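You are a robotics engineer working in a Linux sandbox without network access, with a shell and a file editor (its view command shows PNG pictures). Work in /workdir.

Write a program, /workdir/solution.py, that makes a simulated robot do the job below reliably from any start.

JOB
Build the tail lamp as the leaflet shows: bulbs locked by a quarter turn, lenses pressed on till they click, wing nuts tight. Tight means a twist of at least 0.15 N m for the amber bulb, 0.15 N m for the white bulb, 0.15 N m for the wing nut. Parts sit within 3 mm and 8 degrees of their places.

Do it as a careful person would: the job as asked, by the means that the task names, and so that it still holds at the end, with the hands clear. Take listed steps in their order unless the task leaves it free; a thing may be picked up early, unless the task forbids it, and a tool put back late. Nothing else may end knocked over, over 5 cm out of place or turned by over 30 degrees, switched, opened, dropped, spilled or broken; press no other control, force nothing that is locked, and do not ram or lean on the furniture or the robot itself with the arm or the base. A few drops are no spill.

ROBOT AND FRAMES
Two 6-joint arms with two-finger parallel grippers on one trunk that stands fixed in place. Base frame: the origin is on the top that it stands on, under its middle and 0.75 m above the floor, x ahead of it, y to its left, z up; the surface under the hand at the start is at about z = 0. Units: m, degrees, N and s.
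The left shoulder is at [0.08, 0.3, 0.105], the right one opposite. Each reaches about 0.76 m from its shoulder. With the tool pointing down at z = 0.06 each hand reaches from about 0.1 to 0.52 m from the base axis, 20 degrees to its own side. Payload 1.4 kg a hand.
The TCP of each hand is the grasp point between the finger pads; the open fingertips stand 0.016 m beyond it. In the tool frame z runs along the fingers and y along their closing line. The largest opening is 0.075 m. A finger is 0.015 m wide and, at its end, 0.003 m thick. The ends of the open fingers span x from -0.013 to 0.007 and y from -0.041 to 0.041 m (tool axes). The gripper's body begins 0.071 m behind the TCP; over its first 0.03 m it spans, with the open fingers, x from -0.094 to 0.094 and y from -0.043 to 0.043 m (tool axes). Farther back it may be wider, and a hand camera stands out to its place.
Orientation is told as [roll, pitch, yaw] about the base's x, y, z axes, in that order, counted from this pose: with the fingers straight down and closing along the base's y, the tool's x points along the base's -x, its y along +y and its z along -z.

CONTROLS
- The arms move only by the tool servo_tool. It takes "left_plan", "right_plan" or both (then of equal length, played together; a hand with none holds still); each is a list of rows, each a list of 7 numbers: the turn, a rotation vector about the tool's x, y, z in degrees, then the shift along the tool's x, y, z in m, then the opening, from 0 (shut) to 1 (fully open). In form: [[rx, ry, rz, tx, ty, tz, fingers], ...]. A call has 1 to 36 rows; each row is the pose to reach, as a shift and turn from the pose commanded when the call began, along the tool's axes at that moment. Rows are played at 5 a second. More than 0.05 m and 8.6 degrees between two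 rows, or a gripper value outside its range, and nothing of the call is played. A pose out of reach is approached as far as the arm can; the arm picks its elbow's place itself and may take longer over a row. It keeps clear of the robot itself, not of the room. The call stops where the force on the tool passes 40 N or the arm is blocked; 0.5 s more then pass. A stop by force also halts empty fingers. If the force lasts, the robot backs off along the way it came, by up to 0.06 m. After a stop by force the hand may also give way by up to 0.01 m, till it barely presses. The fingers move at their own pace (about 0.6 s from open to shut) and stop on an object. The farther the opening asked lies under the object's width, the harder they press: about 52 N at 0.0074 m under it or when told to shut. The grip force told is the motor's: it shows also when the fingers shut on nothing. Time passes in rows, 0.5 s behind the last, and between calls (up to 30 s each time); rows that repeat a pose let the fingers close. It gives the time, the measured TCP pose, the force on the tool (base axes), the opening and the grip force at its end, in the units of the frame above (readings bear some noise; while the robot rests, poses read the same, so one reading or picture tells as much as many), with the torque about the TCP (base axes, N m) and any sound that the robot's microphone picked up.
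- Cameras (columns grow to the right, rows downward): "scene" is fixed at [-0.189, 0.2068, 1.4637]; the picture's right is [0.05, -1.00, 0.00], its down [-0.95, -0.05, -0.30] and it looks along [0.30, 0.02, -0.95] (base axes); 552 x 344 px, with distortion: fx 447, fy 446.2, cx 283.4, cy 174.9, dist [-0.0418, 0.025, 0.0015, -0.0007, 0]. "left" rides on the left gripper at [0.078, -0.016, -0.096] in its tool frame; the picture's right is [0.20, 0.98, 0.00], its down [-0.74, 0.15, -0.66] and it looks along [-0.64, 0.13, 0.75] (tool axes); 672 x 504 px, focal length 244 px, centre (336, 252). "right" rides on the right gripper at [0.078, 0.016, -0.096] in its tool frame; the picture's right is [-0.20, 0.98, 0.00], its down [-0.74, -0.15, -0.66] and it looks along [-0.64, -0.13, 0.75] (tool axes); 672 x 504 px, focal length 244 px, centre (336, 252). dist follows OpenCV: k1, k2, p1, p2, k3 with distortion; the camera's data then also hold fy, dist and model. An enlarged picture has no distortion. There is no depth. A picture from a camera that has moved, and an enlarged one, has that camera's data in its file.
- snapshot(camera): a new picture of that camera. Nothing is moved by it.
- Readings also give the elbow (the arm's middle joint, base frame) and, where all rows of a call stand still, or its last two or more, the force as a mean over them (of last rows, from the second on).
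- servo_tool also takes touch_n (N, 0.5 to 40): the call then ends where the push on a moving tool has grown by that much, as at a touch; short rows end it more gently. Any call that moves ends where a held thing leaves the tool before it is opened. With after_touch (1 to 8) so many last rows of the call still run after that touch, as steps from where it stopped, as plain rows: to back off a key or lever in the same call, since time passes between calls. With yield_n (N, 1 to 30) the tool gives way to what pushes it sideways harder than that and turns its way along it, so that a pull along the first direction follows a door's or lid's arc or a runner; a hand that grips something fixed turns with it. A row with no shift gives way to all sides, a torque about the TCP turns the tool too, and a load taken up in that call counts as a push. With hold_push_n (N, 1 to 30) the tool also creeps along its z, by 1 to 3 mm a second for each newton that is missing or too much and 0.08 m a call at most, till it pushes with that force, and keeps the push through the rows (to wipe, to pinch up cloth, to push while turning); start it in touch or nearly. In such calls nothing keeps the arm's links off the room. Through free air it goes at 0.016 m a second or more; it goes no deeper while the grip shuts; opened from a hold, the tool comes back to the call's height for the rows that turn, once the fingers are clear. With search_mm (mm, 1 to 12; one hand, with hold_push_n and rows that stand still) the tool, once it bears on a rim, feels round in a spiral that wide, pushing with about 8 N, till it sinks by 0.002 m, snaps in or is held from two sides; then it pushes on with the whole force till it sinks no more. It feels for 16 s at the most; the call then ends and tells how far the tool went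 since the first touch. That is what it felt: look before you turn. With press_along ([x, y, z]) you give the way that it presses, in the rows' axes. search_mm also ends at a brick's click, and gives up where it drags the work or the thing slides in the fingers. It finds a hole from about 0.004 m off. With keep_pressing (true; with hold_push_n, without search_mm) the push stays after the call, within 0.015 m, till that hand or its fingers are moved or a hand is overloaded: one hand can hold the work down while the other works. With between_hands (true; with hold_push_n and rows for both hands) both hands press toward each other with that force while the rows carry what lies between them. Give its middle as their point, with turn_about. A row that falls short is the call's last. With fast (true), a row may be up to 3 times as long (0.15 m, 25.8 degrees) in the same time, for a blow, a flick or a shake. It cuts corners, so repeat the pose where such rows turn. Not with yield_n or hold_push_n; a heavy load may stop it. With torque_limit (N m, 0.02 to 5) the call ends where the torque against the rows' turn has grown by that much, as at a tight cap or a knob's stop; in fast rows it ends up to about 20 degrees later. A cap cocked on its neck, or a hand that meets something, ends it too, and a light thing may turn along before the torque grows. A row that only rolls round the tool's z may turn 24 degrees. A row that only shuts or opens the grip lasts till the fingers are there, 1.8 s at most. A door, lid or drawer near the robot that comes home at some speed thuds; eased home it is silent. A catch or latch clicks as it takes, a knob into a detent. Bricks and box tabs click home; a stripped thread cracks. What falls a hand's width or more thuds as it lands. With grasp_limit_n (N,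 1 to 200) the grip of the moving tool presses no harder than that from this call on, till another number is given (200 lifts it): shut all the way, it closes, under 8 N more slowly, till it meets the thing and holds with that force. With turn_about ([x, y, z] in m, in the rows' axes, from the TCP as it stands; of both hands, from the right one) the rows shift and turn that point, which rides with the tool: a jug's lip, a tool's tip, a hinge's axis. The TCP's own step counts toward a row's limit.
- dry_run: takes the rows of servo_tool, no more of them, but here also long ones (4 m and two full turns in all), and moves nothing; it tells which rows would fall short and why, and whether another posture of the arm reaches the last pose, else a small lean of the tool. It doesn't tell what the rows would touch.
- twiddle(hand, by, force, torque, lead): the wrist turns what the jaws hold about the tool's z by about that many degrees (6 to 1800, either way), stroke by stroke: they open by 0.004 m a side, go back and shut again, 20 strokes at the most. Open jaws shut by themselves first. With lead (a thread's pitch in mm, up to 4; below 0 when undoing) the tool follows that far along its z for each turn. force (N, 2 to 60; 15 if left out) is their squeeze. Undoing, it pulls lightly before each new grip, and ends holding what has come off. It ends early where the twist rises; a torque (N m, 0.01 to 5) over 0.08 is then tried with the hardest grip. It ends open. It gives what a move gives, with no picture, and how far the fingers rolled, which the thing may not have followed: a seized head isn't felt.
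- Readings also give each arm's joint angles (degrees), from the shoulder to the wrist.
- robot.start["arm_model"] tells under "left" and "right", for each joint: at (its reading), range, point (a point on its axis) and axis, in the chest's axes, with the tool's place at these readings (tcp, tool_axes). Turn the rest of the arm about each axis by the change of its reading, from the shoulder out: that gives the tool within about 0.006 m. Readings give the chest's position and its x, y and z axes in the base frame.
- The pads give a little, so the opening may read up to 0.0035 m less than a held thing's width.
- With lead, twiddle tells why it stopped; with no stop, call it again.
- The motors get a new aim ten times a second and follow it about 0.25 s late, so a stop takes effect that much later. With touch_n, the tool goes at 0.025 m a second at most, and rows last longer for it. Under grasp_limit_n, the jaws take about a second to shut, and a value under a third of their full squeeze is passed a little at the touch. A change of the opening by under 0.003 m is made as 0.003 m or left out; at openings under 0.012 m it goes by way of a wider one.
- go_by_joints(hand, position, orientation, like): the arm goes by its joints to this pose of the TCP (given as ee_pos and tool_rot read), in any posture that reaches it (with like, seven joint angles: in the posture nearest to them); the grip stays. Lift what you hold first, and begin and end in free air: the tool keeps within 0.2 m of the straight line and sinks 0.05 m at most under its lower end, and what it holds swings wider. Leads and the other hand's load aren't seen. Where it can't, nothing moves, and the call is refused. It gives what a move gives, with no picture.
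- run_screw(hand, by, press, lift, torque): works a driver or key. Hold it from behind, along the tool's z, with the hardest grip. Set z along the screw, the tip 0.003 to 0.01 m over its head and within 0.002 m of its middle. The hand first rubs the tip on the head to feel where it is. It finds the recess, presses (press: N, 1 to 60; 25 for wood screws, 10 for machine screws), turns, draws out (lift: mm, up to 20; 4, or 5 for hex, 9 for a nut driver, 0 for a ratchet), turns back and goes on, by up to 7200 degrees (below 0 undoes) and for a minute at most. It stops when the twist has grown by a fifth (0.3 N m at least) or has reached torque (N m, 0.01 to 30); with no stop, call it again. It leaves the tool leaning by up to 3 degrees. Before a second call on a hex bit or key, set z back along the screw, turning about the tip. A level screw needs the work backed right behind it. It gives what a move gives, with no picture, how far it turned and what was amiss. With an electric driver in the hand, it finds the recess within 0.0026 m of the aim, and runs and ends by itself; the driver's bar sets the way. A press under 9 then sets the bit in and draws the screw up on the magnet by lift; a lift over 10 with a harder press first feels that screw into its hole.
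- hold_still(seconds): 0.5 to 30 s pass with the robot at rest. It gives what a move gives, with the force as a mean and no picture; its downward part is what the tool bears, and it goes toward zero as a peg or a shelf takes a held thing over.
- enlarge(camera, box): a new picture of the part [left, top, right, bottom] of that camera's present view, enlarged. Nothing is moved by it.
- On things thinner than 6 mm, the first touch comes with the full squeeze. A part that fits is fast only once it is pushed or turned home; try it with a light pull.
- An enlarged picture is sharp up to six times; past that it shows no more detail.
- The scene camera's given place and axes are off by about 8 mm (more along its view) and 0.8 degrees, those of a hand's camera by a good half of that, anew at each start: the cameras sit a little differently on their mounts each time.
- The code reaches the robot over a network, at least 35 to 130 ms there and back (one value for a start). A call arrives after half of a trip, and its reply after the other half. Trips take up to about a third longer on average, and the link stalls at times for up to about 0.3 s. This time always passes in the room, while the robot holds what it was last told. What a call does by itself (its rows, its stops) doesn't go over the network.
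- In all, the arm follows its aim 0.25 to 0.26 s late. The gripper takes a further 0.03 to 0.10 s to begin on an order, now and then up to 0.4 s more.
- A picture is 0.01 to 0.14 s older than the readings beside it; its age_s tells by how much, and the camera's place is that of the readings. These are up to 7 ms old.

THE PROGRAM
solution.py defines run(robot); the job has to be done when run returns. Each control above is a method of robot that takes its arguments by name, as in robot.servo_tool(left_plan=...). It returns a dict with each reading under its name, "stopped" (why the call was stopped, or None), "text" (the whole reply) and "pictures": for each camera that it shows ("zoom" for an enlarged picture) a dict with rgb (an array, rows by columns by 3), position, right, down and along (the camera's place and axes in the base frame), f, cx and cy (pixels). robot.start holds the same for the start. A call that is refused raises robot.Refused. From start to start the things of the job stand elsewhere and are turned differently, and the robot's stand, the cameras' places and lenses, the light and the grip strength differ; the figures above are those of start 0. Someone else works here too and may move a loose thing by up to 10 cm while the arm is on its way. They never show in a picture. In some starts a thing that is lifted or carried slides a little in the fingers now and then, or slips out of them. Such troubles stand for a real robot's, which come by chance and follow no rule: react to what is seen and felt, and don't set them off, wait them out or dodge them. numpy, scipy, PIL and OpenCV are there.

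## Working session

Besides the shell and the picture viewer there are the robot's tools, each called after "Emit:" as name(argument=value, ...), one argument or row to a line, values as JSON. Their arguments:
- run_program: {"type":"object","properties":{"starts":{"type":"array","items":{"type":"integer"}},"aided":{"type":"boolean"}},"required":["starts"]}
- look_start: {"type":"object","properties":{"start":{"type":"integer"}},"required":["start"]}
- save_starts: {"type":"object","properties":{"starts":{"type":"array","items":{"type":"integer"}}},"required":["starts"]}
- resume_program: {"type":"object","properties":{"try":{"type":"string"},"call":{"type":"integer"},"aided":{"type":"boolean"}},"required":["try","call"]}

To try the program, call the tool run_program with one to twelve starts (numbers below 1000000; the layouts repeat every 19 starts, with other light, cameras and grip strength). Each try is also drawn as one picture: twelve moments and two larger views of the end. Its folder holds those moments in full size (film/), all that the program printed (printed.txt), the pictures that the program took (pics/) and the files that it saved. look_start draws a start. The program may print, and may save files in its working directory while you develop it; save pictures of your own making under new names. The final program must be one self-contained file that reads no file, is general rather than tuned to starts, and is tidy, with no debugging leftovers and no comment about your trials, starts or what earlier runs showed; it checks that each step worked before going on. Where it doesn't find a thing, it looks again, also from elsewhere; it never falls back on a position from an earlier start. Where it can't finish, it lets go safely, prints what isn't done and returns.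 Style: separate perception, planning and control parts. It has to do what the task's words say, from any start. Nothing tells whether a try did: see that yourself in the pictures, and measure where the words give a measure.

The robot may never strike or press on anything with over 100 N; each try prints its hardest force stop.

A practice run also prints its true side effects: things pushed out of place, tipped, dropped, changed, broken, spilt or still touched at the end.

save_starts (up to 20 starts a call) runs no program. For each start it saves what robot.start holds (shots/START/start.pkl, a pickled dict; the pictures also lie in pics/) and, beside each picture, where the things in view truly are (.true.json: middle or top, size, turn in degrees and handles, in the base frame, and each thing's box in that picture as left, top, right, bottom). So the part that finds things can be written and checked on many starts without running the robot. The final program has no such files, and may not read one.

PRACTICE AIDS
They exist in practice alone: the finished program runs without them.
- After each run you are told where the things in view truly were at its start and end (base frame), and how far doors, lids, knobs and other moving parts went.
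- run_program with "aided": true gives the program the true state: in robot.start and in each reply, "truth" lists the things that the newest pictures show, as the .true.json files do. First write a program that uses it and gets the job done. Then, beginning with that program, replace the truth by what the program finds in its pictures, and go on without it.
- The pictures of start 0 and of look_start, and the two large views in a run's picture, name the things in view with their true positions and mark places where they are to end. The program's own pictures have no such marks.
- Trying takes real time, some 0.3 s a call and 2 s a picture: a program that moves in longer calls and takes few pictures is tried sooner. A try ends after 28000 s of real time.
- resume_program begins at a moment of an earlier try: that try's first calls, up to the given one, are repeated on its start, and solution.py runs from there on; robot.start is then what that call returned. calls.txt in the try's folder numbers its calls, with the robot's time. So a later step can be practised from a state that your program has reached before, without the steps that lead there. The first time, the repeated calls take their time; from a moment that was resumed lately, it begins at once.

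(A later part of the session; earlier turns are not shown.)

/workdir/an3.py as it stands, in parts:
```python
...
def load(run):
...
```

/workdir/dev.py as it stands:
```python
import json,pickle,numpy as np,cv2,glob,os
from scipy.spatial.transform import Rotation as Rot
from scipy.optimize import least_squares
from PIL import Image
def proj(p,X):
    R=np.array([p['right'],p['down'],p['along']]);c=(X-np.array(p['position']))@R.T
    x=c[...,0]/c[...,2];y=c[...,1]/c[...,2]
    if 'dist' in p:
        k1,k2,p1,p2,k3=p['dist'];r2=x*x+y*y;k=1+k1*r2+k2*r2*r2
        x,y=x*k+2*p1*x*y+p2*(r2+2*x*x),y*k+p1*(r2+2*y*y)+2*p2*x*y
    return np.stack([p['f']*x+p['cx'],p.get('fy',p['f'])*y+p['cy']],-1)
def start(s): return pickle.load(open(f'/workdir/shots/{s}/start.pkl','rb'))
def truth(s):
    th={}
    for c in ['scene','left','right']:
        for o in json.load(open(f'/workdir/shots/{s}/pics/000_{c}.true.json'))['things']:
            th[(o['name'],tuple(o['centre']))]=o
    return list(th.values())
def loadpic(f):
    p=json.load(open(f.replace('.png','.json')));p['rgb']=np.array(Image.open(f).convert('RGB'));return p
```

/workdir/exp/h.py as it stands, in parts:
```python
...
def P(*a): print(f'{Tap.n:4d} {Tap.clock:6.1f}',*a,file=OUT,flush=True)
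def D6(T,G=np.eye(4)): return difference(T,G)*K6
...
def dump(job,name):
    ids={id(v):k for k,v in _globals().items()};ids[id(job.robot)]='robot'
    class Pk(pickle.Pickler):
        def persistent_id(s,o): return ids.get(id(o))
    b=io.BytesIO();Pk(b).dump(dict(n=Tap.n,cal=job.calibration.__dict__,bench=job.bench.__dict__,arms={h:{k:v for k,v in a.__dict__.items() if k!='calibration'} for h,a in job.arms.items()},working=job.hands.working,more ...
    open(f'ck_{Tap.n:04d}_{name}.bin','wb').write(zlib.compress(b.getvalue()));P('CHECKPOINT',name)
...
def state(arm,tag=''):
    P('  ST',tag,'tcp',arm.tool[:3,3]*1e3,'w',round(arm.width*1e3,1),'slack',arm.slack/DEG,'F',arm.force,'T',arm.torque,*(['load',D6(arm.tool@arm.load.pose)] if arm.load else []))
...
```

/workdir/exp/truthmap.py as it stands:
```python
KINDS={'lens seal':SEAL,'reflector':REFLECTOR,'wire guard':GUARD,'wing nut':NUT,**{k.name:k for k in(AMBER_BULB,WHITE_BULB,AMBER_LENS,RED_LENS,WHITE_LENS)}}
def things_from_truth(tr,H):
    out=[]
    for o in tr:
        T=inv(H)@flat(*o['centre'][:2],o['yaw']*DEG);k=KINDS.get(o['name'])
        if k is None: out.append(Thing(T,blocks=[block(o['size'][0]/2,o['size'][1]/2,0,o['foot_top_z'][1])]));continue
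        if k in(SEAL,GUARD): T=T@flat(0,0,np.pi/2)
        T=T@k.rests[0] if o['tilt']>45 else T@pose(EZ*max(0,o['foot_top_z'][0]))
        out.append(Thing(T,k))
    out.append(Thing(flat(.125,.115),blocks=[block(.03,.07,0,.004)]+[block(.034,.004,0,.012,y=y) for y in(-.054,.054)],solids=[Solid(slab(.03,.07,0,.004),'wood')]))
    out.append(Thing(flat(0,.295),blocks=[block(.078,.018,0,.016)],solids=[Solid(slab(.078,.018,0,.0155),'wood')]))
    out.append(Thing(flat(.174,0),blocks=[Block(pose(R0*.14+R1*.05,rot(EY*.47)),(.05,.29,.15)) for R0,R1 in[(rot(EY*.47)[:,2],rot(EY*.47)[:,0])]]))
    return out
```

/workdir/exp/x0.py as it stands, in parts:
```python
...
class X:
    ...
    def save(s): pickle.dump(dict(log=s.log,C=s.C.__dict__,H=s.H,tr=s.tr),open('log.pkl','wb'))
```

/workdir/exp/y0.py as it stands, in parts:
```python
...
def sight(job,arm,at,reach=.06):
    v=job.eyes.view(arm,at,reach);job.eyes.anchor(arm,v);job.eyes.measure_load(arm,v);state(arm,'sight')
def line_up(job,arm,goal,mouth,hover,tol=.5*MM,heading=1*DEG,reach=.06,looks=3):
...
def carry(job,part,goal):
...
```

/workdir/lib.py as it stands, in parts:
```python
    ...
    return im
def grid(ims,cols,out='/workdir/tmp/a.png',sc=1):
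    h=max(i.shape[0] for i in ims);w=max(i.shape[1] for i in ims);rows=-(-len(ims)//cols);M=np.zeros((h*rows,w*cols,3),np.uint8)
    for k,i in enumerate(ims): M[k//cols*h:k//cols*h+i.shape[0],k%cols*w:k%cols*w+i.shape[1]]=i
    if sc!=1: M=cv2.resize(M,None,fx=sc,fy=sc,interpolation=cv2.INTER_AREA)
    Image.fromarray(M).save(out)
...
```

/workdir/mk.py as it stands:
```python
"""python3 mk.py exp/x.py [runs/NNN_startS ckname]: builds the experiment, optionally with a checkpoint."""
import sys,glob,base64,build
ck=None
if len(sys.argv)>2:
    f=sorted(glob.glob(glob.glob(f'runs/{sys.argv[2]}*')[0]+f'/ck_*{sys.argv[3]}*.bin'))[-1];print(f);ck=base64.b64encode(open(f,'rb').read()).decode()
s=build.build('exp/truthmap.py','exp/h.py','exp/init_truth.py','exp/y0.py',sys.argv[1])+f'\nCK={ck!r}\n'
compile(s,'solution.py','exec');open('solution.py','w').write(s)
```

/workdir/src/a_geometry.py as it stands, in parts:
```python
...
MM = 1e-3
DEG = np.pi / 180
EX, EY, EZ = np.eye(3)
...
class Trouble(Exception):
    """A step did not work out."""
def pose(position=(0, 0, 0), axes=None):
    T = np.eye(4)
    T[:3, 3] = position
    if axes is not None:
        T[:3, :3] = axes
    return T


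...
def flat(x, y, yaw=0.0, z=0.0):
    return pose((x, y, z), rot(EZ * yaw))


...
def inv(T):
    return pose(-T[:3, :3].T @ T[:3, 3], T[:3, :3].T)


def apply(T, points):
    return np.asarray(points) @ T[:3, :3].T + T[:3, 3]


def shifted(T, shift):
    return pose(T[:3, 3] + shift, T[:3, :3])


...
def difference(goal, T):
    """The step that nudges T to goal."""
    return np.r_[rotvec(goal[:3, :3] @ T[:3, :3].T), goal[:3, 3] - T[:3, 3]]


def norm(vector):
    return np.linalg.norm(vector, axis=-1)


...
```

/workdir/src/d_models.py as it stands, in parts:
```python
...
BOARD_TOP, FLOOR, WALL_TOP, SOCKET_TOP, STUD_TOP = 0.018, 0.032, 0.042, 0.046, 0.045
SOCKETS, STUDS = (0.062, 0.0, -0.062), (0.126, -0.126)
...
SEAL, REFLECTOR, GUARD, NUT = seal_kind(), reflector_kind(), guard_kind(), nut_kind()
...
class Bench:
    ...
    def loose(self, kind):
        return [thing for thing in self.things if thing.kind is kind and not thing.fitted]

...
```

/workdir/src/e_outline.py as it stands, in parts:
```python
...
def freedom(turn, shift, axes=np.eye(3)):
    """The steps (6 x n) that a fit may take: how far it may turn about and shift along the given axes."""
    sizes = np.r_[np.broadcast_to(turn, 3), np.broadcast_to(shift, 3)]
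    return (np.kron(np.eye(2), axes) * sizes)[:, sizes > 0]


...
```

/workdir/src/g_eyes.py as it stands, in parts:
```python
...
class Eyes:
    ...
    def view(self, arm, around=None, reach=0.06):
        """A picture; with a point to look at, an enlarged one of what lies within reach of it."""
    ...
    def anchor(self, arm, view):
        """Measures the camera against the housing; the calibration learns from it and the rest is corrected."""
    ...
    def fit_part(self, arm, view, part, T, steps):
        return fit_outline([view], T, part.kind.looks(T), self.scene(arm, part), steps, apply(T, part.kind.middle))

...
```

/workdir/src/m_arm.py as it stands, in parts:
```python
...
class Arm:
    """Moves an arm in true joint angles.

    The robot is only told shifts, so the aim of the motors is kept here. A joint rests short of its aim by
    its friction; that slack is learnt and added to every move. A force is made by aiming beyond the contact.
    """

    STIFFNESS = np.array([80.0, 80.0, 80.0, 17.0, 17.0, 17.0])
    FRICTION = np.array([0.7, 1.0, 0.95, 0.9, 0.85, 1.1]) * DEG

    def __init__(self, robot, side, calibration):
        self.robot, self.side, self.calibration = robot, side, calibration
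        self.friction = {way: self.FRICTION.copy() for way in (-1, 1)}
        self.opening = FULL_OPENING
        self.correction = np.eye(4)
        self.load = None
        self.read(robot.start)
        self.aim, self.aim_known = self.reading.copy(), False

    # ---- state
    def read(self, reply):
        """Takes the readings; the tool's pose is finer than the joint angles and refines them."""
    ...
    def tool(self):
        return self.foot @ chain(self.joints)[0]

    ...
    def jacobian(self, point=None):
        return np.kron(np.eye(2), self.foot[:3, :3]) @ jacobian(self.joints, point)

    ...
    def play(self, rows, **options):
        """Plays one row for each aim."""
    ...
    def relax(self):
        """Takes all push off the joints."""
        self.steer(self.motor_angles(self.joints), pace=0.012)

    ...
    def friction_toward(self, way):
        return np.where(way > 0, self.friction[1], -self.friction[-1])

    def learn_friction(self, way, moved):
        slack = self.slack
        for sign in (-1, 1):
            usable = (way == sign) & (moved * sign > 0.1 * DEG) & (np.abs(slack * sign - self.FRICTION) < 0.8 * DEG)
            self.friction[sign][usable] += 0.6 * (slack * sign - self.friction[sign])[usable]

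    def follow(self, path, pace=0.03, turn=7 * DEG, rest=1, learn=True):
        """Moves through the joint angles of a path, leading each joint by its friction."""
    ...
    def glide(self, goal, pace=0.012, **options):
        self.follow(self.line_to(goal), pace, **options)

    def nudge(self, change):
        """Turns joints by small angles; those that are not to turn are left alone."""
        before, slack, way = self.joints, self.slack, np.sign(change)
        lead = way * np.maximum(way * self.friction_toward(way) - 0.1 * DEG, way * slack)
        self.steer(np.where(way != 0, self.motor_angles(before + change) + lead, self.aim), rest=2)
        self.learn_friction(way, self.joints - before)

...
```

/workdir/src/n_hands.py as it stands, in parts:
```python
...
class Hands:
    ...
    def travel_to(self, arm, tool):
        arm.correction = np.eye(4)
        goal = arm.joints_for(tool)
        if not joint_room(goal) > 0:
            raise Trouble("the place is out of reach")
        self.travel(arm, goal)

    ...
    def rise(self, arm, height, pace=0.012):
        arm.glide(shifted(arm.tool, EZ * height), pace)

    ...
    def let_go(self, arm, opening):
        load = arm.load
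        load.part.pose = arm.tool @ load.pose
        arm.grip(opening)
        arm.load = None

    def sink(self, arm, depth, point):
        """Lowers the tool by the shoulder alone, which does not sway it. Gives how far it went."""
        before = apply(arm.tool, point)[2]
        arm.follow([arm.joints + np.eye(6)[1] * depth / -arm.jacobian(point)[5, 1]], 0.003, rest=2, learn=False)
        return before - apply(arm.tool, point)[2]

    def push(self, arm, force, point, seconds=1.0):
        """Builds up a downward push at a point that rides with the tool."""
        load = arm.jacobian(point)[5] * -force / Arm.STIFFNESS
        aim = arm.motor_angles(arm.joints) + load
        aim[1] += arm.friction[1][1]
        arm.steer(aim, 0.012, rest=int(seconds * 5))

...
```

Emit:
resume_program(
  try="009_start17",
  call=50,
)

```text
start 17: the program ran to its end; ended at 307 s after 320 calls; force stops 0; side effects: tl seal is still touched; picture: runs/013_start17/film.png
truly, at the start (base frame, m): lens seal middle [0.455, 0.095, 0.014], turned -90.0 degrees; reflector middle [0.127, -0.094, 0.007], turned -162.0 degrees; reflector middle [0.479, 0.256, 0.007], turned -113.0 degrees; reflector middle [0.141, -0.012, 0.007], turned 15.0 degrees; wire guard middle [0.435, -0.196, 0.032], turned -86.0 degrees; amber bulb middle [0.243, 0.372, 0.011], turned 152.0 degrees; white bulb middle [0.322, 0.373, 0.011], turned 46.0 degrees; white bulb middle [0.398, 0.233, 0.011], turned -179.0 degrees; amber lens middle [0.305, -0.319, 0.026], turned -134.0 degrees; red lens middle [0.317, -0.466, 0.026], turned -62.0 degrees; white lens middle [0.194, -0.177, 0.026], turned -82.0 degrees; wing nut middle [0.254, -0.049, 0.009], turned -77.0 degrees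; wing nut middle [0.209, -0.054, 0.007], turned 27.0 degrees; slider block middle [0.42, -0.545, 0.009], turned -90.0 degrees; slider block middle [0.36, -0.545, 0.009], turned -90.0 degrees; cross pin middle [0.281, -0.545, 0.015], turned -90.0 degrees
truly, at the end (base frame, m): lens seal middle [0.321, -0.025, 0.055], turned -89.0 degrees; reflector middle [0.127, -0.094, 0.007], turned -162.0 degrees; reflector middle [0.479, 0.256, 0.007], turned -113.0 degrees; reflector middle [0.141, -0.012, 0.007], turned 15.0 degrees; wire guard middle [0.435, -0.196, 0.032], turned -86.0 degrees; white bulb middle [0.398, 0.233, 0.011], turned -179.0 degrees; amber lens middle [0.305, -0.319, 0.026], turned -134.0 degrees; red lens middle [0.317, -0.466, 0.026], turned -62.0 degrees; white lens middle [0.194, -0.177, 0.026], turned -82.0 degrees; wing nut middle [0.254, -0.049, 0.009], turned -77.0 degrees; wing nut middle [0.209, -0.054, 0.007], turned 27.0 degrees; cross pin middle [0.281, -0.545, 0.015], turned -90.0 degrees; tail lamp leaflet middle [0.605, -0.008, 0.133], turned -88.0 degrees; slider block middle [0.36, -0.545, 0.009], turned -90.0 degrees; slider block middle [0.42, -0.545, 0.009], turned -90.0 degrees; rubber boot middle [0.28, -0.65, 0.025], turned -90.0 degrees
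```

```bash
cd /workdir && cat runs/013*/out.txt | tail -3; cat > t9.py <<'E'
from lib import *
L=pickle.load(open(glob.glob('runs/013*/L.pkl')[0],'rb'))
im=np.full((900,1500,3),255,np.uint8)
for j in range(6):
    R=[l for l in L if l['j']==j];r0=R[0];J=r0['J'][:,j];W=r0['info'];rows=[]
    for l in R:
        d=difference(l['cam'],r0['cam']);dq=l['q']-r0['q'];oth=dq.copy();oth[j]=0;d=d-r0['J']@oth
        rows.append(((l['aim']-r0['q'])[j]/DEG,dq[j]/DEG,J@W@d/(J@W@J)/DEG,np.abs(oth).max()/DEG))
    rows=np.array(rows);ox,oy=250+500*(j%3),225+450*(j//3);S=90
    for k in np.arange(-2.5,2.6,.5): cv2.line(im,(int(ox+k*S),oy-200),(int(ox+k*S),oy+200),(220,220,220));cv2.line(im,(ox-225,int(oy+k*S*.8*1.25)),(ox+225,int(oy+k*S)),(220,220,220))
    for c,col in((1,(0,0,255)),(2,(255,0,0)),(3,(0,160,0))):
        p=np.c_[ox+rows[:,0]*S,oy-rows[:,c]*S].astype(np.int32);cv2.polylines(im,[p],False,col)
        for q in p: cv2.circle(im,tuple(map(int,q)),3,col,-1)
    cv2.putText(im,f'J{j+1}',(ox-220,oy-180),0,1,(0,0,0))
Image.fromarray(im).save('tmp/a.png')
E
python3 t9.py
```

```text
 370  306.4 END
```

View /workdir/tmp/a.png

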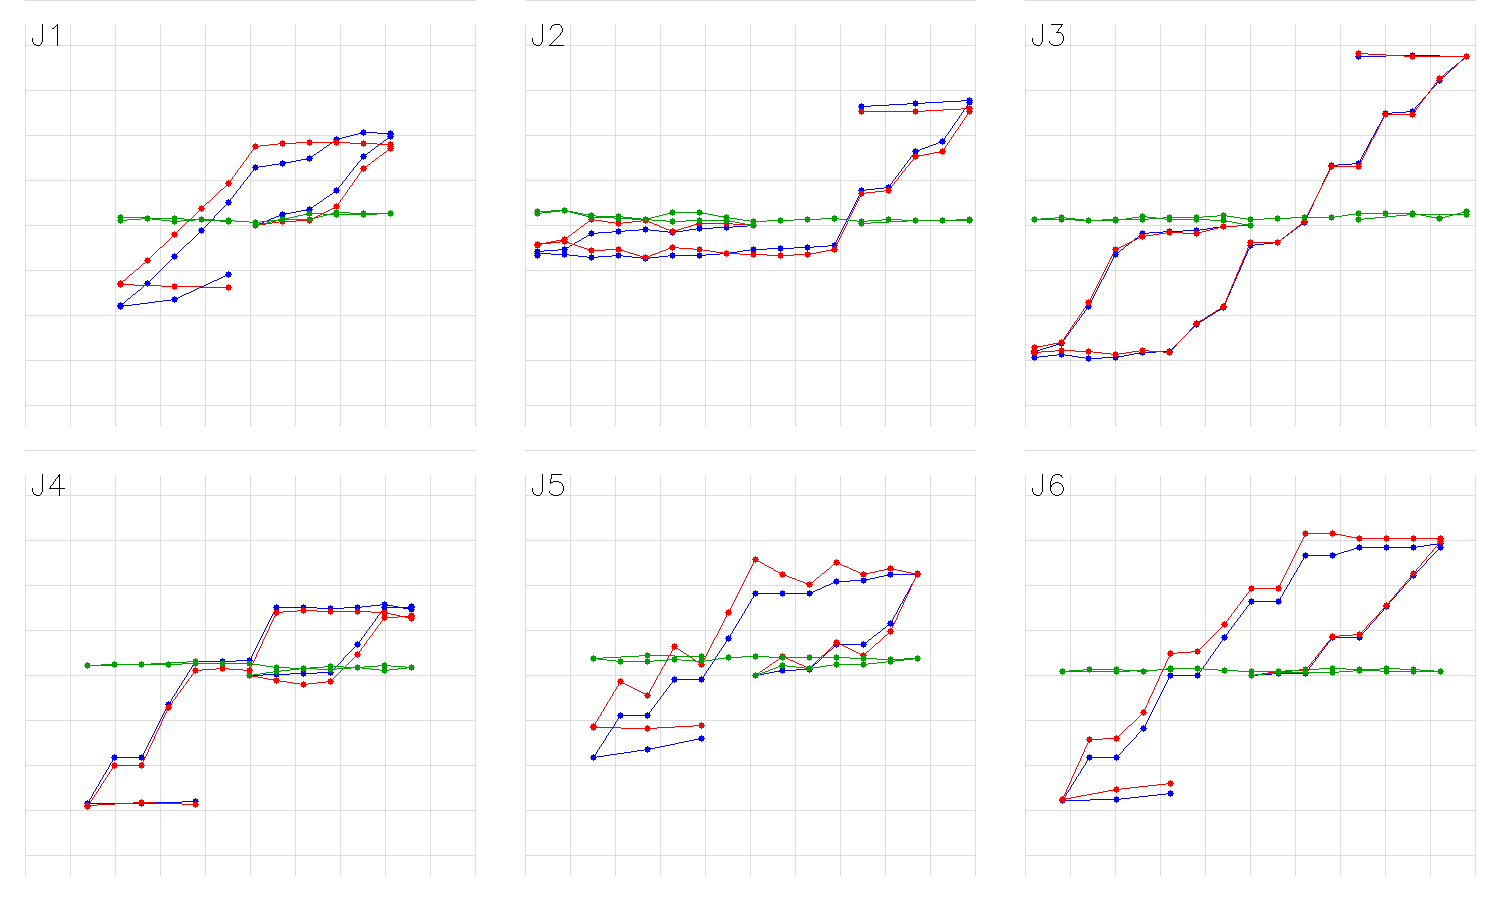

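```bash
cd /workdir && cat > exp/y2.py <<'E'
def experiment(job):
    arm=job.arms['left'];DRAW[0]=False;L=[];rng=np.random.default_rng(0)
    job.hands.travel_to(arm,flat(0,0,0,.095)@inv(arm.load.pose));arm.relax();q0=arm.reading.copy()
    for mode in(0,1):
      for k in range(110):
        q=arm.reading.copy();way=np.where(np.abs(q-q0)>1.5*DEG,np.sign(q0-q),rng.choice([-1,1],6));peak=rng.uniform(.6,2.8,6)*DEG*way
        peak*=rng.random(6)<.6;rest=np.where(peak!=0,.25*DEG*way,np.clip(arm.aim-q,-.25*DEG,.25*DEG));s0=arm.aim-q
        arm.play([q+np.where(peak!=0,peak,rest)]*(1+mode)+[q+rest]);L.append((mode,peak,arm.reading-q,s0))
    pickle.dump(L,open('L.pkl','wb'))
E
python3 mk.py exp/y2.py 009 sealheld
```

```text
runs/009_start17/ck_0050_sealheld.bin
```

Emit:
resume_program(
  try="009_start17",
  call=50,
)

```text
start 17: the program ran to its end; ended at 333 s after 222 calls; force stops 0; side effects: tl seal is still touched; picture: runs/014_start17/film.png
truly, at the start (base frame, m): lens seal middle [0.455, 0.095, 0.014], turned -90.0 degrees; reflector middle [0.127, -0.094, 0.007], turned -162.0 degrees; reflector middle [0.479, 0.256, 0.007], turned -113.0 degrees; reflector middle [0.141, -0.012, 0.007], turned 15.0 degrees; wire guard middle [0.435, -0.196, 0.032], turned -86.0 degrees; amber bulb middle [0.243, 0.372, 0.011], turned 152.0 degrees; white bulb middle [0.322, 0.373, 0.011], turned 46.0 degrees; white bulb middle [0.398, 0.233, 0.011], turned -179.0 degrees; amber lens middle [0.305, -0.319, 0.026], turned -134.0 degrees; red lens middle [0.317, -0.466, 0.026], turned -62.0 degrees; white lens middle [0.194, -0.177, 0.026], turned -82.0 degrees; wing nut middle [0.254, -0.049, 0.009], turned -77.0 degrees; wing nut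 middle [0.209, -0.054, 0.007], turned 27.0 degrees; slider block middle [0.42, -0.545, 0.009], turned -90.0 degrees; slider block middle [0.36, -0.545, 0.009], turned -90.0 degrees; cross pin middle [0.281, -0.545, 0.015], turned -90.0 degrees
truly, at the end (base frame, m): lens seal middle [0.327, -0.019, 0.073], turned -91.0 degrees; reflector middle [0.127, -0.094, 0.007], turned -162.0 degrees; reflector middle [0.479, 0.256, 0.007], turned -113.0 degrees; reflector middle [0.141, -0.012, 0.007], turned 15.0 degrees; wire guard middle [0.435, -0.196, 0.032], turned -86.0 degrees; white bulb middle [0.398, 0.233, 0.011], turned -179.0 degrees; amber lens middle [0.305, -0.319, 0.026], turned -134.0 degrees; red lens middle [0.317, -0.466, 0.026], turned -62.0 degrees; white lens middle [0.194, -0.177, 0.026], turned -82.0 degrees; wing nut middle [0.254, -0.049, 0.009], turned -77.0 degrees; wing nut middle [0.209, -0.054, 0.007], turned 27.0 degrees; cross pin middle [0.281, -0.545, 0.015], turned -90.0 degrees; tail lamp leaflet middle [0.605, -0.008, 0.133], turned -88.0 degrees; slider block middle [0.36, -0.545, 0.009], turned -90.0 degrees; slider block middle [0.42, -0.545, 0.009], turned -90.0 degrees; rubber boot middle [0.28, -0.65, 0.025], turned -90.0 degrees
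```

```bash
cd /workdir && cat runs/014*/out.txt | tail -3; cat > t9.py <<'E'
from lib import *
L=pickle.load(open(glob.glob(f'runs/{sys.argv[1]}*/L.pkl')[0],'rb'))
im=np.full((900,1500,3),255,np.uint8)
for j in range(6):
    ox,oy=250+500*(j%3),225+450*(j//3);S=80
    for k in np.arange(-3,3.1,.5): cv2.line(im,(int(ox+k*S),oy-200),(int(ox+k*S),oy+200),(220,220,220))
    for k in np.arange(-1.25,1.3,.25): cv2.line(im,(ox-240,int(oy+k*S*2)),(ox+240,int(oy+k*S*2)),(220,220,220) if k else (0,0,0))
    for m,p,d,s in L: cv2.circle(im,(int(ox+p[j]/DEG*S),int(oy-d[j]/DEG*S*2)),3,((0,0,255),(255,0,0),(0,160,0))[m],-1 if s[j]*p[j]>0 else 1)
    cv2.putText(im,f'J{j+1}',(ox-220,oy-180),0,1,(0,0,0))
Image.fromarray(im).save('tmp/a.png')
E
python3 t9.py 014
```

```text
 272  333.1 END
```

View /workdir/tmp/a.png

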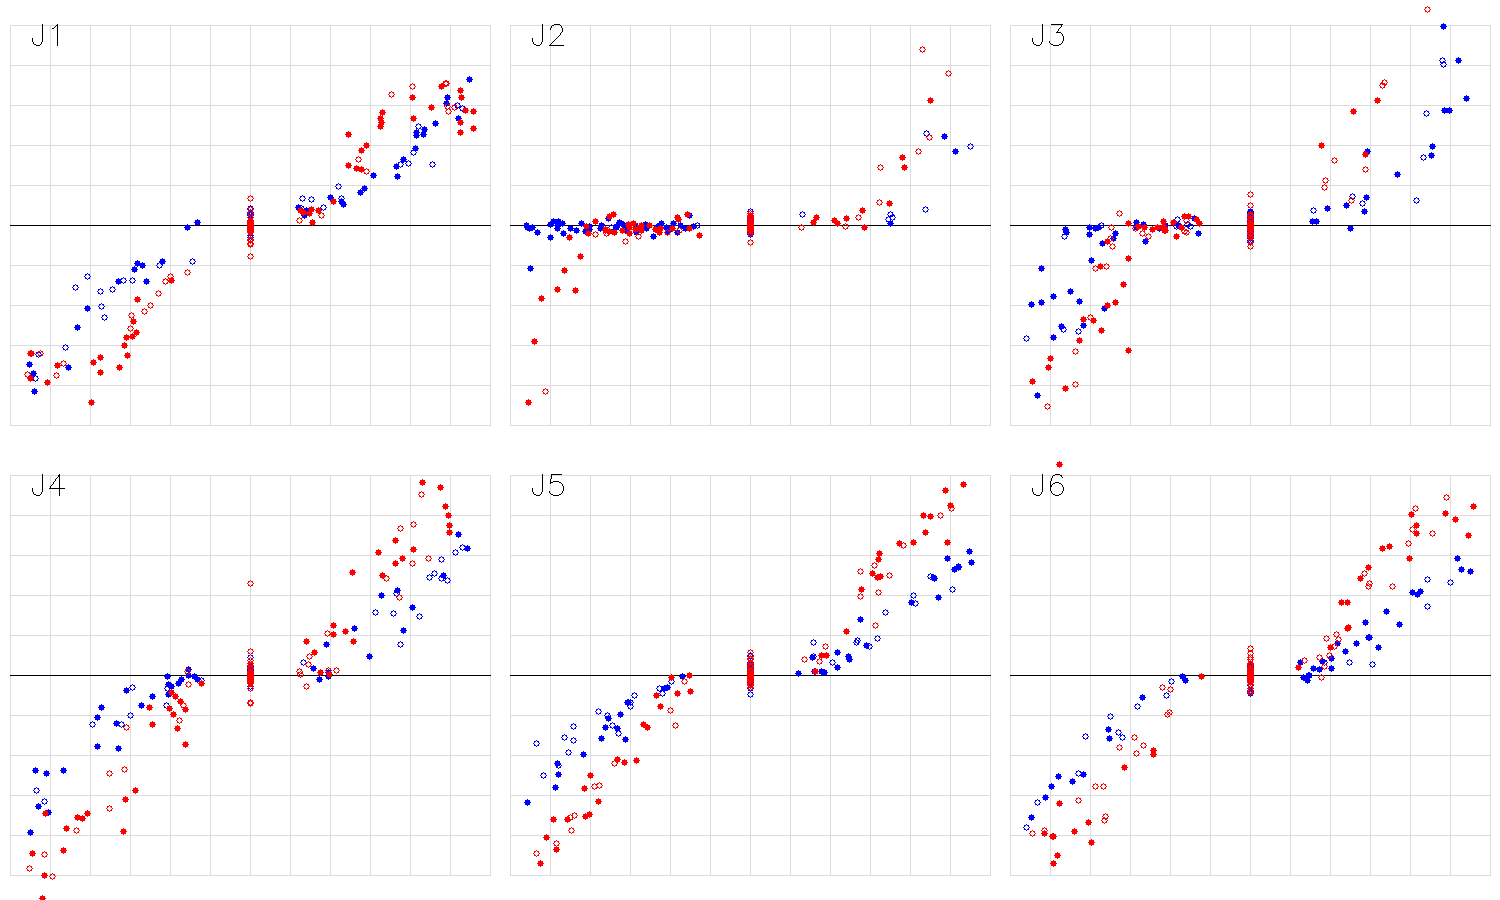

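```bash
cd /workdir && python3 - <<'E'
s=open('src/m_arm.py').read()
a=s.index('    def nudge(self')
s=s[:a]+'''    def tap(self, change, extra=0.0):
        """Turns joints by less than they would slip by themselves, with one short pulse; it leaves them at ease."""
        way = np.sign(change)
        ease = np.clip(np.where(way != 0, way, self.aim - self.reading), -self.EASE, self.EASE)
        pulse = 1.35 * self.friction_toward(way) + way * extra + change / self.TAP_GAIN
        self.play([self.reading + np.where(way != 0, pulse, ease), self.reading + ease])

    def settle(self, goal, point=(0, 0, 0), tolerance=0.4 * MM, height=1.2 * MM, heading=1.0 * DEG, tries=10):
        """Brings a point that rides with the tool to where it lies when the tool is at the goal.

        The heavy joints make coarser steps, so the wrist makes up for what they leave over.
        """
        scale = np.array([1 / (2 * DEG), 1 / (2 * DEG), 1 / heading, 1 / tolerance, 1 / tolerance, 1 / height])
        extra = np.zeros((6, 2))
        for attempt in range(tries + 1):
            error = difference(goal @ pose(point), self.tool @ pose(point)) * scale
            there = max(norm(error[3:5]), np.abs(error).max()) < 1
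            if attempt == tries or (there and np.abs(self.aim - self.reading).max() < 2 * self.EASE):
                return there
            J, change = self.jacobian(point) * scale[:, None], np.zeros(6)
            for joints in () if there else ([3, 4, 5], [1, 3, 4, 5], [1, 2, 3, 4, 5], [0, 1, 2, 3, 4, 5]):
                change[joints] = np.linalg.lstsq(J[:, joints], error, rcond=None)[0]
                if np.abs(error - J @ change).max() < 0.7:
                    break
            if np.abs(change).max() > 12 * DEG:
                raise Trouble("the arm is far from where it should be")
            if np.abs(change).max() > 1.3 * DEG:
                self.follow([self.joints + change], 0.006)
                continue
            change[np.abs(change * norm(J.T)) < 0.3] = 0
            before, slot = self.joints, (np.arange(6), (change > 0).astype(int))
            self.tap(change, extra[slot])
            short = np.abs(change) - np.sign(change) * (self.joints - before)
            extra[slot] = np.clip(extra[slot] + 0.7 * short / self.TAP_GAIN, -0.8 * DEG, 1.5 * DEG)
'''
s=s.replace('''0.85, 1.1]) * DEG
''','''0.85, 1.1]) * DEG
    TAP_GAIN = np.array([0.42, 0.6, 0.6, 0.42, 0.42, 0.42])
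    EASE = 0.25 * DEG
''').replace("np.abs(slack * sign - self.FRICTION) < 0.8 * DEG)","slack * sign > 0.2 * DEG) & (slack * sign < 2.4 * DEG)")
s=s.replace("FRICTION = np.array([0.7, 1.0, 0.95, 0.9, 0.85, 1.1])","FRICTION = np.array([0.6, 1.3, 1.0, 0.8, 0.7, 0.8])")
open('src/m_arm.py','w').write(s)
E
grep -n "usable" src/m_arm.py
cat >> exp/y0.py <<'E'
def height(arm): return (arm.tool@arm.load.pose)[2,3]
def insert(job,arm,goal,mouth,hover,forces,heading=1*DEG,reach=.06):
    pt=arm.load.pose[:3,3]
    for k in range(3):
        line_up(job,arm,goal,mouth,hover,tol=.4*MM,heading=heading,reach=reach)
        job.hands.sink(arm,.007,pt);state(arm,'sunk')
        for f in forces:
            if height(arm)<goal[2,3]+mouth-.003: return True
            job.hands.push(arm,f,pt,.4);state(arm,f'push{f}')
        if height(arm)<goal[2,3]+mouth-.003: return True
        sight(job,arm,apply(goal,EZ*mouth),reach);arm.relax();job.hands.rise(arm,.012)
    raise Trouble('not in')
def check(job,arm,part,goal,reach=.06):
    v=job.eyes.view(arm,apply(goal,part.kind.middle),reach);part.pose=goal;job.eyes.anchor(arm,v)
    f=job.eyes.fit_part(arm,v,part,goal,freedom(1*DEG,1.5*MM));P('CHECK',part.kind.name,D6(f.pose,goal));part.fitted=True
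def nearest(job,kind,goal): return min(job.bench.loose(kind),key=lambda p:norm(p.pose[:3,3]-goal[:3,3]))
E
cat > exp/y2.py <<'E'
def experiment(job):
    arm=job.arms['left'];goal=flat(0,0,0,FLOOR);part=arm.load.part;pt=arm.load.pose[:3,3]
    insert(job,arm,goal,.008,.014,(5,10),.4*DEG,.11)
    job.hands.push(arm,5,pt);state(arm,'down');arm.relax();job.hands.let_go(arm,.022);job.hands.rise(arm,.035);check(job,arm,part,goal,.11);dump(job,'seal')
    for y in SOCKETS:
        goal=flat(0,y,0,FLOOR);part=nearest(job,REFLECTOR,goal)
        arm,goal=carry(job,part,shifted(goal,EZ*.002));goal[2,3]=FLOOR;pt=arm.load.pose[:3,3];dump(job,'held')
        insert(job,arm,goal,.014,.015,(4,8),5*DEG)
        arm.glide(goal@inv(arm.load.pose),.006);state(arm,'glid');job.hands.push(arm,5,pt);state(arm,'down');arm.relax()
        job.hands.let_go(arm,.053);job.hands.rise(arm,.035);check(job,arm,part,goal);dump(job,'refl')
E
python3 mk.py exp/y2.py 009 sealheld
```

```text
136:            usable = (way == sign) & (moved * sign > 0.1 * DEG) & (slack * sign > 0.2 * DEG) & (slack * sign < 2.4 * DEG)
137:            self.friction[sign][usable] += 0.6 * (slack * sign - self.friction[sign])[usable]
runs/009_start17/ck_0050_sealheld.bin
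```

Emit:
resume_program(
  try="009_start17",
  call=50,
)

```text
start 17: the program ran to its end; ended at 272 s after 140 calls; force stops 0; side effects: none; picture: runs/015_start17/film.png
truly, at the start (base frame, m): lens seal middle [0.455, 0.095, 0.014], turned -90.0 degrees; reflector middle [0.127, -0.094, 0.007], turned -162.0 degrees; reflector middle [0.479, 0.256, 0.007], turned -113.0 degrees; reflector middle [0.141, -0.012, 0.007], turned 15.0 degrees; wire guard middle [0.435, -0.196, 0.032], turned -86.0 degrees; amber bulb middle [0.243, 0.372, 0.011], turned 152.0 degrees; white bulb middle [0.322, 0.373, 0.011], turned 46.0 degrees; white bulb middle [0.398, 0.233, 0.011], turned -179.0 degrees; amber lens middle [0.305, -0.319, 0.026], turned -134.0 degrees; red lens middle [0.317, -0.466, 0.026], turned -62.0 degrees; white lens middle [0.194, -0.177, 0.026], turned -82.0 degrees; wing nut middle [0.254, -0.049, 0.009], turned -77.0 degrees; wing nut middle [0.209, -0.054, 0.007], turned 27.0 degrees; slider block middle [0.42, -0.545, 0.009], turned -90.0 degrees; slider block middle [0.36, -0.545, 0.009], turned -90.0 degrees; cross pin middle [0.281, -0.545, 0.015], turned -90.0 degrees
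truly, at the end (base frame, m): lens seal middle [0.329, -0.019, 0.036], turned -90.0 degrees; reflector middle [0.323, -0.019, 0.051], turned 118.0 degrees; reflector middle [0.33, -0.082, 0.039], turned -149.0 degrees; reflector middle [0.324, 0.046, 0.051], turned 44.0 degrees; wire guard middle [0.435, -0.196, 0.032], turned -86.0 degrees; amber bulb middle [0.243, 0.372, 0.011], turned 152.0 degrees; white bulb middle [0.322, 0.373, 0.011], turned 46.0 degrees; white bulb middle [0.398, 0.233, 0.011], turned -179.0 degrees; amber lens middle [0.305, -0.319, 0.026], turned -134.0 degrees; red lens middle [0.317, -0.466, 0.026], turned -62.0 degrees; white lens middle [0.194, -0.177, 0.026], turned -82.0 degrees; wing nut middle [0.254, -0.049, 0.009], turned -77.0 degrees; wing nut middle [0.209, -0.054, 0.007], turned 27.0 degrees; cross pin middle [0.281, -0.545, 0.015], turned -90.0 degrees; tail lamp leaflet middle [0.605, -0.008, 0.133], turned -88.0 degrees; slider block middle [0.36, -0.545, 0.009], turned -90.0 degrees
```

```bash
cd /workdir && cut -c1-220 runs/015*/out.txt | sed 's/slack \[[^]]*\]//; s/ T \[[^]]*\]//'
```

```text
  52   89.8      fit housing 620 0.87 [-0.15 -0.35 -0.13 -0.77  1.3  -1.13]
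  52   89.8      fit seal 566 0.9 [-0.01 -0.47 -0.18 -0.21 -0.28 -0.3 ]
  52   89.8   ST sight tcp [-3.22 29.46 61.52] w 14.0  F [ 0.7 -0.2  1.4] load [ 0.78  0.34 -0.35 -1.95 -1.64 47.63]
  54   91.8      fit housing 713 0.87 [-0.11  0.06  0.16  0.39  0.13  0.7 ]
  54   91.8      fit seal 546 0.9 [-0.24  0.04  0.21  0.   -0.    0.28]
  54   91.8   ST sight tcp [-4.2  29.22 55.38] w 13.7  F [ 5.6 -6.6  2.6] load [-0.17  0.46 -0.08 -2.91 -2.06 42.14]
  61   99.1    settle True
  61   99.1   ST settled tcp [-1.21 30.98 55.97] w 13.7  F [-1.9  0.1 -0.1] load [-0.   -0.4  -0.01  0.32 -0.26 42.67]
  62   99.1      fit housing 628 0.88 [-0.    0.03  0.06  0.69  0.32 -0.43]
  62   99.1      fit seal 548 0.89 [ 0.02 -0.02  0.1   0.02 -0.14 -0.22]
  62   99.1   ST sight tcp [-1.74 30.6  56.53] w 13.7  F [-1.9  0.1 -0.1] load [-0.01 -0.45  0.01 -0.23 -0.79 43.02]
  63  100.4    settle True
  63  100.4   ST settled tcp [-1.34 30.92 56.48] w 13.7  F [-0.9  0.1  0.3] load [ 0.09 -0.61  0.02  0.21 -0.45 42.91]
  64  100.4      fit housing 625 0.87 [ 0.05 -0.06 -0.    0.12  0.1  -0.16]
  64  100.4      fit seal 550 0.88 [ 0.06  0.    0.04 -0.08  0.03 -0.05]
  64  100.4   ST sight tcp [-1.46 30.77 56.6 ] w 13.7  F [-0.9  0.1  0.3] load [ 0.09 -0.55  0.06 -0.   -0.58 43.02]
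  64  100.4    settle True
  64  100.4   ST settled tcp [-1.46 30.77 56.6 ] w 13.7  F [-0.9  0.1  0.3] load [ 0.09 -0.55  0.06 -0.   -0.58 43.02]
  65  102.6    sink 0.0023675158269209906
  65  102.6   ST sunk tcp [-1.78 31.28 54.39] w 13.7  F [-3.   2.2 -0.2] load [ 0.38 -0.28  0.09 -0.37 -0.   40.65]
  66  103.8   ST push5 tcp [-2.45 31.11 53.33] w 13.7  F [ 0.5 -0.3  4.5] load [ 0.57 -0.25 -0.04 -1.11 -0.13 39.48]
  67  105.2   ST push10 tcp [-2.75 31.64 48.03] w 13.7  F [-0.5  1.1  8.1] load [ 1.22  0.17 -0.04 -1.52  0.57 33.82]
  68  107.0   ST down tcp [-2.8  31.31 48.48] w 13.7  F [ 0.6 -0.4  6.4] load [ 1.12  0.12 -0.07 -1.57  0.21 34.32]
  72  111.7      fit housing 876 0.83 [ 0.07 -0.33 -0.12 -1.7  -0.29 -0.29]
  72  111.7      fit seal 470 0.82 [ 0.92  0.74  0.04 -0.29  0.52  2.76]
  72  111.7 CHECK seal [ 0.92  0.74  0.04 -0.31  0.54  2.76]
  72  111.7 CHECKPOINT seal
  72  111.7 HOP reflector left True [   0.      0.    -75.01 -189.22    8.8    20.  ] [  0.     0.   -45.    -0.59  62.59  54.  ]
  74  115.6      fit reflector 234 0.86 [ 0.    0.    0.   -1.02  2.64  0.  ]
  77  118.9      fit reflector 220 1.0 [ 0.    0.    0.    0.43 -0.81 -1.36]
  79  122.2    settle True
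  80  124.2    close_on 
  81  126.2    take 
  81  126.2   ST taken tcp [-188.85    8.92   53.83] w 45.2  F [-0.1  0.2 -3.2] load [  -0.43   -0.08  -74.57 -188.86    8.6    33.47]
  81  126.2 CHECKPOINT held
  83  129.2      fit housing 686 0.72 [-0.1  -0.45  0.02 -1.08  0.82 -0.77]
  83  129.2      fit reflector 125 0.64 [-0.66 -1.86  0.33  3.7  -2.32 -4.97]
  83  129.2   ST sight tcp [ 0.5  62.9  82.84] w 45.2  F [-0.3 -0.6  2.7] load [  0.32  -1.76 -44.58   4.52  60.47  57.51]
  85  130.9      fit housing 664 0.69 [-0.11  0.02 -0.02 -0.05  0.12  0.05]
  85  130.9      fit reflector 113 0.7 [ 1.43 -0.02  0.12  0.15  0.43  0.25]
  85  130.9   ST sight tcp [-2.87 63.83 75.13] w 45.2  F [-0.4 -1.9  1.6] load [  1.27  -0.29 -45.12   0.83  61.95  49.99]
  95  141.1    settle False
  95  141.1   ST settled tcp [-3.09 64.2  74.17] w 45.2  F [-3.   1.6 -0.4] load [  0.86   0.08 -46.05   0.36  62.16  49.  ]
  96  141.1      fit housing 656 0.7 [ 0.09  0.17  0.07 -0.2   0.24  0.13]
  96  141.1      fit reflector 113 0.71 [-0.22 -0.34 -0.15  0.4  -0.19 -0.37]
  96  141.1   ST sight tcp [-2.75 63.73 74.2 ] w 45.2  F [-3.   1.6 -0.4] load [  0.78  -0.53 -46.27   1.22  61.43  48.68]
  97  142.3    settle True
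  97  142.3   ST settled tcp [-3.68 63.92 74.63] w 45.2  F [-1.6  0.9 -0.5] load [  0.69  -0.31 -46.27   0.19  61.63  49.09]
  98  142.3      fit housing 656 0.69 [-0.07 -0.07 -0.01  0.02 -0.09  0.13]
  98  142.3      fit reflector 114 0.64 [ 0.83  0.57  0.33 -0.29  0.37  0.64]
  98  142.3   ST sight tcp [-3.89 64.13 74.31] w 45.2  F [-1.6  0.9 -0.5] load [  1.28   0.64 -45.94  -0.41  62.34  49.41]
 100  145.2    settle True
 100  145.2   ST settled tcp [-3.38 64.25 74.21] w 45.2  F [ 2.3 -2.1  0.5] load [  0.64  -0.92 -46.12   0.59  61.94  49.42]
 101  147.6    sink 0.004694512890647637
 101  147.6   ST sunk tcp [-3.57 64.66 69.52] w 45.2  F [-1.3  0.5  1.9] load [  0.99  -0.21 -46.06   0.18  62.61  44.67]
 102  148.8   ST push4 tcp [-4.57 64.37 65.45] w 45.2  F [-1.   2.1  4.3] load [  1.3    0.4  -46.28  -1.01  62.53  40.56]
 103  150.8   ST glid tcp [-4.18 64.71 65.47] w 45.2  F [ 6.4 -5.3  5.8] load [  0.33  -0.4  -45.49  -0.43  62.41  40.65]
 104  152.8   ST down tcp [-4.01 65.51 65.21] w 45.2  F [-3.3  1.3  6.4] load [  0.36  -0.38 -45.27  -0.25  63.23  40.39]
 108  157.2      fit housing 730 0.7 [ 0.07  0.06 -0.06 -0.17 -0.14  0.26]
 108  157.2      fit reflector 91 0.47 [ 0.29 -0.62  0.05 -2.97 -0.72 -1.39]
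 108  157.2 CHECK reflector [ 0.29 -0.62  0.05 -2.89 -0.68 -1.39]
 108  157.2 CHECKPOINT refl
 108  157.2 HOP reflector right True [   0.      0.     78.01 -203.17  -74.82   20.  ] [ 0.    0.    0.   -0.83  0.   54.  ]
 111  165.3      fit reflector 235 0.4 [ 0.    0.    0.   -1.85 -4.45  0.  ]
 114  168.3      fit reflector 223 1.0 [ 0.    0.    0.   -1.74 -4.31 -2.56]
 118  173.5    settle True
 119  175.3    close_on 
 120  177.3    take 
 120  177.3   ST taken tcp [-204.95  -80.42   50.88] w 45.2  F [-1.4 -0.5 -3.7] load [  -0.49    0.45   78.   -204.82  -79.93   31.12]
 120  177.3 CHECKPOINT held
 122  180.9      fit housing 612 0.69 [-0.06 -0.47 -0.02 -0.91 -1.41 -1.1 ]
 122  180.9      fit reflector 123 0.63 [-0.02  1.25 -0.28  1.16  0.01 -1.47]
 122  180.9   ST sight tcp [ 0.96 -0.26 83.94] w 45.2  F [-7.3 -5.2 -3. ] load [ 0.47  1.2  -0.27  2.69 -0.09 62.72]
 124  183.1      fit housing 621 0.59 [ 0.03 -0.2   0.07 -0.76  0.67 -0.11]
 124  183.1      fit reflector 119 0.45 [-0.09  1.34  0.17  1.79 -0.29 -1.27]
 124  183.1   ST sight tcp [-1.98 -0.57 66.3 ] w 45.2  F [5.6 4.2 0.6] load [ 0.06  1.4   0.1   1.8  -0.82 43.86]
 128  187.9    settle True
 128  187.9   ST settled tcp [-3.99  0.1  71.39] w 45.2  F [-0.3 -0.2  0.2] load [ 1.07  0.44 -0.62  0.16  0.2  49.01]
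 129  187.9      fit housing 581 0.66 [ 0.06  0.06 -0.   -0.28  0.35 -0.06]
 129  187.9      fit reflector 125 0.58 [ 0.12 -3.95 -0.11  0.84 -0.12 -1.63]
 129  187.9   ST sight tcp [-3.65 -0.37 71.52] w 45.2  F [-0.3 -0.2  0.2] load [ 1.17 -3.61 -0.7   1.86 -0.4  47.53]
 132  191.9    settle True
 132  191.9   ST settled tcp [-3.9   0.98 72.07] w 45.2  F [3.3 1.8 0.8] load [-0.51 -0.89  0.92  0.48  0.37 47.86]
 133  191.9      fit housing 595 0.6 [ 0.   -0.03  0.02  0.1  -0.09  0.  ]
 133  191.9      fit reflector 120 0.61 [-0.07 -0.45 -0.04  0.53 -0.12 -0.63]
 133  191.9   ST sight tcp [-4.07  1.03 72.  ] w 45.2  F [3.3 1.8 0.8] load [-0.58 -1.32  0.86  0.89  0.29 47.15]
 136  195.1    settle True
 136  195.1   ST settled tcp [-4.36  0.94 73.18] w 45.2  F [ 0.2 -0.3  0. ] load [-0.4  -1.31  1.23  0.61  0.31 48.33]
 137  197.3    sink 0.006771585836811846
 137  197.3   ST sunk tcp [-5.14  0.53 66.41] w 45.2  F [-4.3 -3.6 -0.5] load [-1.19 -0.55  1.27 -0.51 -0.44 41.51]
 138  199.5   ST glid tcp [-4.28  0.35 65.18] w 45.2  F [6.1 6.5 4.1] load [ 0.29 -0.92  0.01  0.5  -0.08 40.29]
 139  201.5   ST down tcp [-4.91  0.5  64.79] w 45.2  F [-4.4 -4.6  5.2] load [ 0.19 -0.79  0.12 -0.18  0.03 39.89]
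 143  205.7      fit housing 639 0.72 [-0.09  0.21 -0.16  0.76 -0.57  0.36]
 143  205.7      fit reflector 99 0.47 [-0.68 -1.68  0.07 -1.    0.92  4.07]
 143  205.7 CHECK reflector [-0.68 -1.68  0.07 -0.79  0.83  4.08]
 143  205.7 CHECKPOINT refl
 143  205.7 HOP reflector left True [ -1.05 -14.98  -7.95 145.34 276.52  19.91] [ -5.89 -14.22 -44.74  -2.62 -59.38  53.91]
 146  214.2      fit reflector 229 0.76 [ 0.    0.    0.    1.38 -1.77  0.  ]
 149  219.6      fit reflector 206 0.99 [ 0.    0.    0.   -0.15  1.74  1.54]
 153  224.7    settle False
 154  226.7    close_on 
 155  228.7    take 
 155  228.7   ST taken tcp [147.82 276.51  50.09] w 44.9  F [-0.3  0.1 -3.4] load [  0.17   0.31  -8.12 151.34 276.06  31.66]
 155  228.7 CHECKPOINT held
 157  233.0      fit housing 470 0.77 [ 0.08 -0.19 -0.12 -0.95 -0.28 -0.93]
 157  233.0      fit reflector 118 0.52 [ 0.71 -0.7  -0.34  1.77 -1.83 -1.78]
 157  233.0   ST sight tcp [ -3.1  -59.28  81.45] w 44.9  F [-6.8  9.  -3.3] load [  0.87  -0.2  -45.55   1.26 -63.62  61.24]
 159  235.4      fit housing 482 0.73 [-0.36  0.    0.06  0.51  1.1   0.28]
 159  235.4      fit reflector 114 0.46 [-0.17  0.03  0.02  0.06 -0.03 -0.09]
 159  235.4   ST sight tcp [ -4.69 -58.25  66.52] w 44.9  F [ 6.1 -9.2  1.2] load [ -0.01   0.29 -44.87  -0.48 -62.74  46.21]
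 164  240.7    settle True
 164  240.7   ST settled tcp [ -4.05 -57.7   69.22] w 44.9  F [ 0.  -0.3  0.6] load [  0.02  -0.1  -44.97   0.28 -62.24  48.94]
 165  240.7      fit housing 448 0.74 [ 0.1  -0.09 -0.03  0.2   0.06 -0.41]
 165  240.7      fit reflector 115 0.53 [-0.02 -0.14 -0.22  0.1  -0.09 -0.08]
 165  240.7   ST sight tcp [ -4.36 -57.82  69.6 ] w 44.9  F [ 0.  -0.3  0.6] load [ -0.07  -0.21 -45.16   0.06 -62.49  49.25]
 165  240.7    settle True
 165  240.7   ST settled tcp [ -4.36 -57.82  69.6 ] w 44.9  F [ 0.  -0.3  0.6] load [ -0.07  -0.21 -45.16   0.06 -62.49  49.25]
 166  243.3    sink 0.005210925553005272
 166  243.3   ST sunk tcp [ -4.8  -57.19  64.43] w 44.9  F [-0.5  0.1  1.9] load [  0.3    0.39 -45.13  -0.52 -61.66  44.  ]
 167  244.5   ST push4 tcp [ -4.98 -57.36  63.81] w 44.9  F [-5.4  5.   4.8] load [  0.44   0.39 -45.16  -0.67 -61.78  43.38]
 168  245.9   ST push8 tcp [ -4.63 -57.06  63.44] w 44.9  F [-1.6  2.7 10.1] load [  0.48   0.41 -45.1   -0.32 -61.46  43.  ]
 169  245.9      fit housing 433 0.81 [ 0.17 -0.03  0.04 -0.22 -0.03 -1.1 ]
 169  245.9      fit reflector 115 0.47 [ 0.12  0.08 -0.13 -0.12  0.07  0.18]
 169  245.9   ST sight tcp [ -4.52 -57.28  64.63] w 44.9  F [-1.6  2.7 10.1] load [  0.39   0.49 -45.27  -0.36 -61.66  44.38]
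 173  250.3      fit housing 463 0.78 [-0.   -0.11 -0.03 -0.42 -0.35 -0.55]
 173  250.3      fit reflector 119 0.57 [ 0.1  -0.05 -0.37 -0.03  0.08  0.07]
 173  250.3   ST sight tcp [ -4.85 -56.84  78.65] w 44.9  F [-3.2  5.  -3.2] load [  0.26   0.28 -45.41  -0.66 -61.22  58.51]
 175  252.3      fit housing 485 0.73 [-0.23 -0.07  0.02  0.33  1.21  0.28]
 175  252.3      fit reflector 113 0.5 [-0.34  0.22 -0.26  0.11 -0.14 -0.27]
 175  252.3   ST sight tcp [ -4.22 -58.4   68.93] w 44.9  F [ 6.5 -9.3  2.1] load [ -0.52  -0.05 -45.29   0.16 -63.1   48.58]
 178  255.6    settle True
 178  255.6   ST settled tcp [ -4.28 -57.62  68.35] w 44.9  F [-0.2  0.4 -0.6] load [ -0.05  -0.14 -45.19   0.2  -62.17  47.99]
 179  255.6      fit housing 445 0.77 [ 0.07 -0.09 -0.1  -0.42 -0.29 -0.68]
 179  255.6      fit reflector 114 0.5 [ 0.05 -0.26 -0.15 -0.02  0.11  0.15]
 179  255.6   ST sight tcp [ -3.89 -57.27  68.97] w 44.9  F [-0.2  0.4 -0.6] load [  0.01  -0.32 -45.24   0.57 -61.73  48.76]
 180  256.9    settle True
 180  256.9   ST settled tcp [ -4.15 -57.71  69.14] w 44.9  F [-0.4 -1.3  0. ] load [ -0.16  -0.25 -45.12   0.28 -62.21  48.93]
 181  256.9      fit housing 480 0.71 [-0.01  0.03 -0.05  0.02  0.08  0.2 ]
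 181  256.9      fit reflector 115 0.55 [ 0.12  0.11 -0.21 -0.02  0.02  0.06]
 181  256.9   ST sight tcp [ -4.11 -57.7   68.98] w 44.9  F [-0.4 -1.3  0. ] load [ -0.07  -0.13 -45.28   0.32 -62.15  48.83]
 181  256.9    settle True
 181  256.9   ST settled tcp [ -4.11 -57.7   68.98] w 44.9  F [-0.4 -1.3  0. ] load [ -0.07  -0.13 -45.28   0.32 -62.15  48.83]
 182  259.7    sink 0.005016181214888435
 182  259.7   ST sunk tcp [ -4.48 -57.21  64.01] w 44.9  F [-2.1  3.8  1.3] load [  0.29   0.43 -45.26  -0.19 -61.48  43.79]
 183  260.9   ST push4 tcp [ -4.23 -56.91  63.83] w 44.9  F [-2.2  2.9  5. ] load [  0.39   0.41 -45.26   0.08 -61.15  43.61]
 184  262.3   ST push8 tcp [ -4.2  -56.93  63.19] w 44.9  F [-1.5  2.7  8.2] load [  0.49   0.43 -45.25   0.12 -61.13  42.96]
 185  265.5   ST glid tcp [ -4.63 -56.64  64.1 ] w 44.9  F [ 4.9 -4.4  3.2] load [ -0.55  -0.78 -45.    -0.04 -61.31  44.03]
 186  267.9   ST down tcp [ -2.47 -58.72  54.9 ] w 44.9  F [ 0.1 -1.5  1.8] load [ -0.34  -0.76 -44.99   2.13 -63.32  34.83]
 190  272.3      fit housing 528 0.8 [ 0.14  0.22  0.15  0.56 -0.46  0.18]
 190  272.3      fit reflector 116 0.96 [ 0.22  0.24 -0.15 -0.04  0.2   0.29]
 190  272.3 CHECK reflector [ 0.22  0.24 -0.15 -0.07  0.23  0.29]
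 190  272.3 CHECKPOINT refl
 190  272.3 END
```

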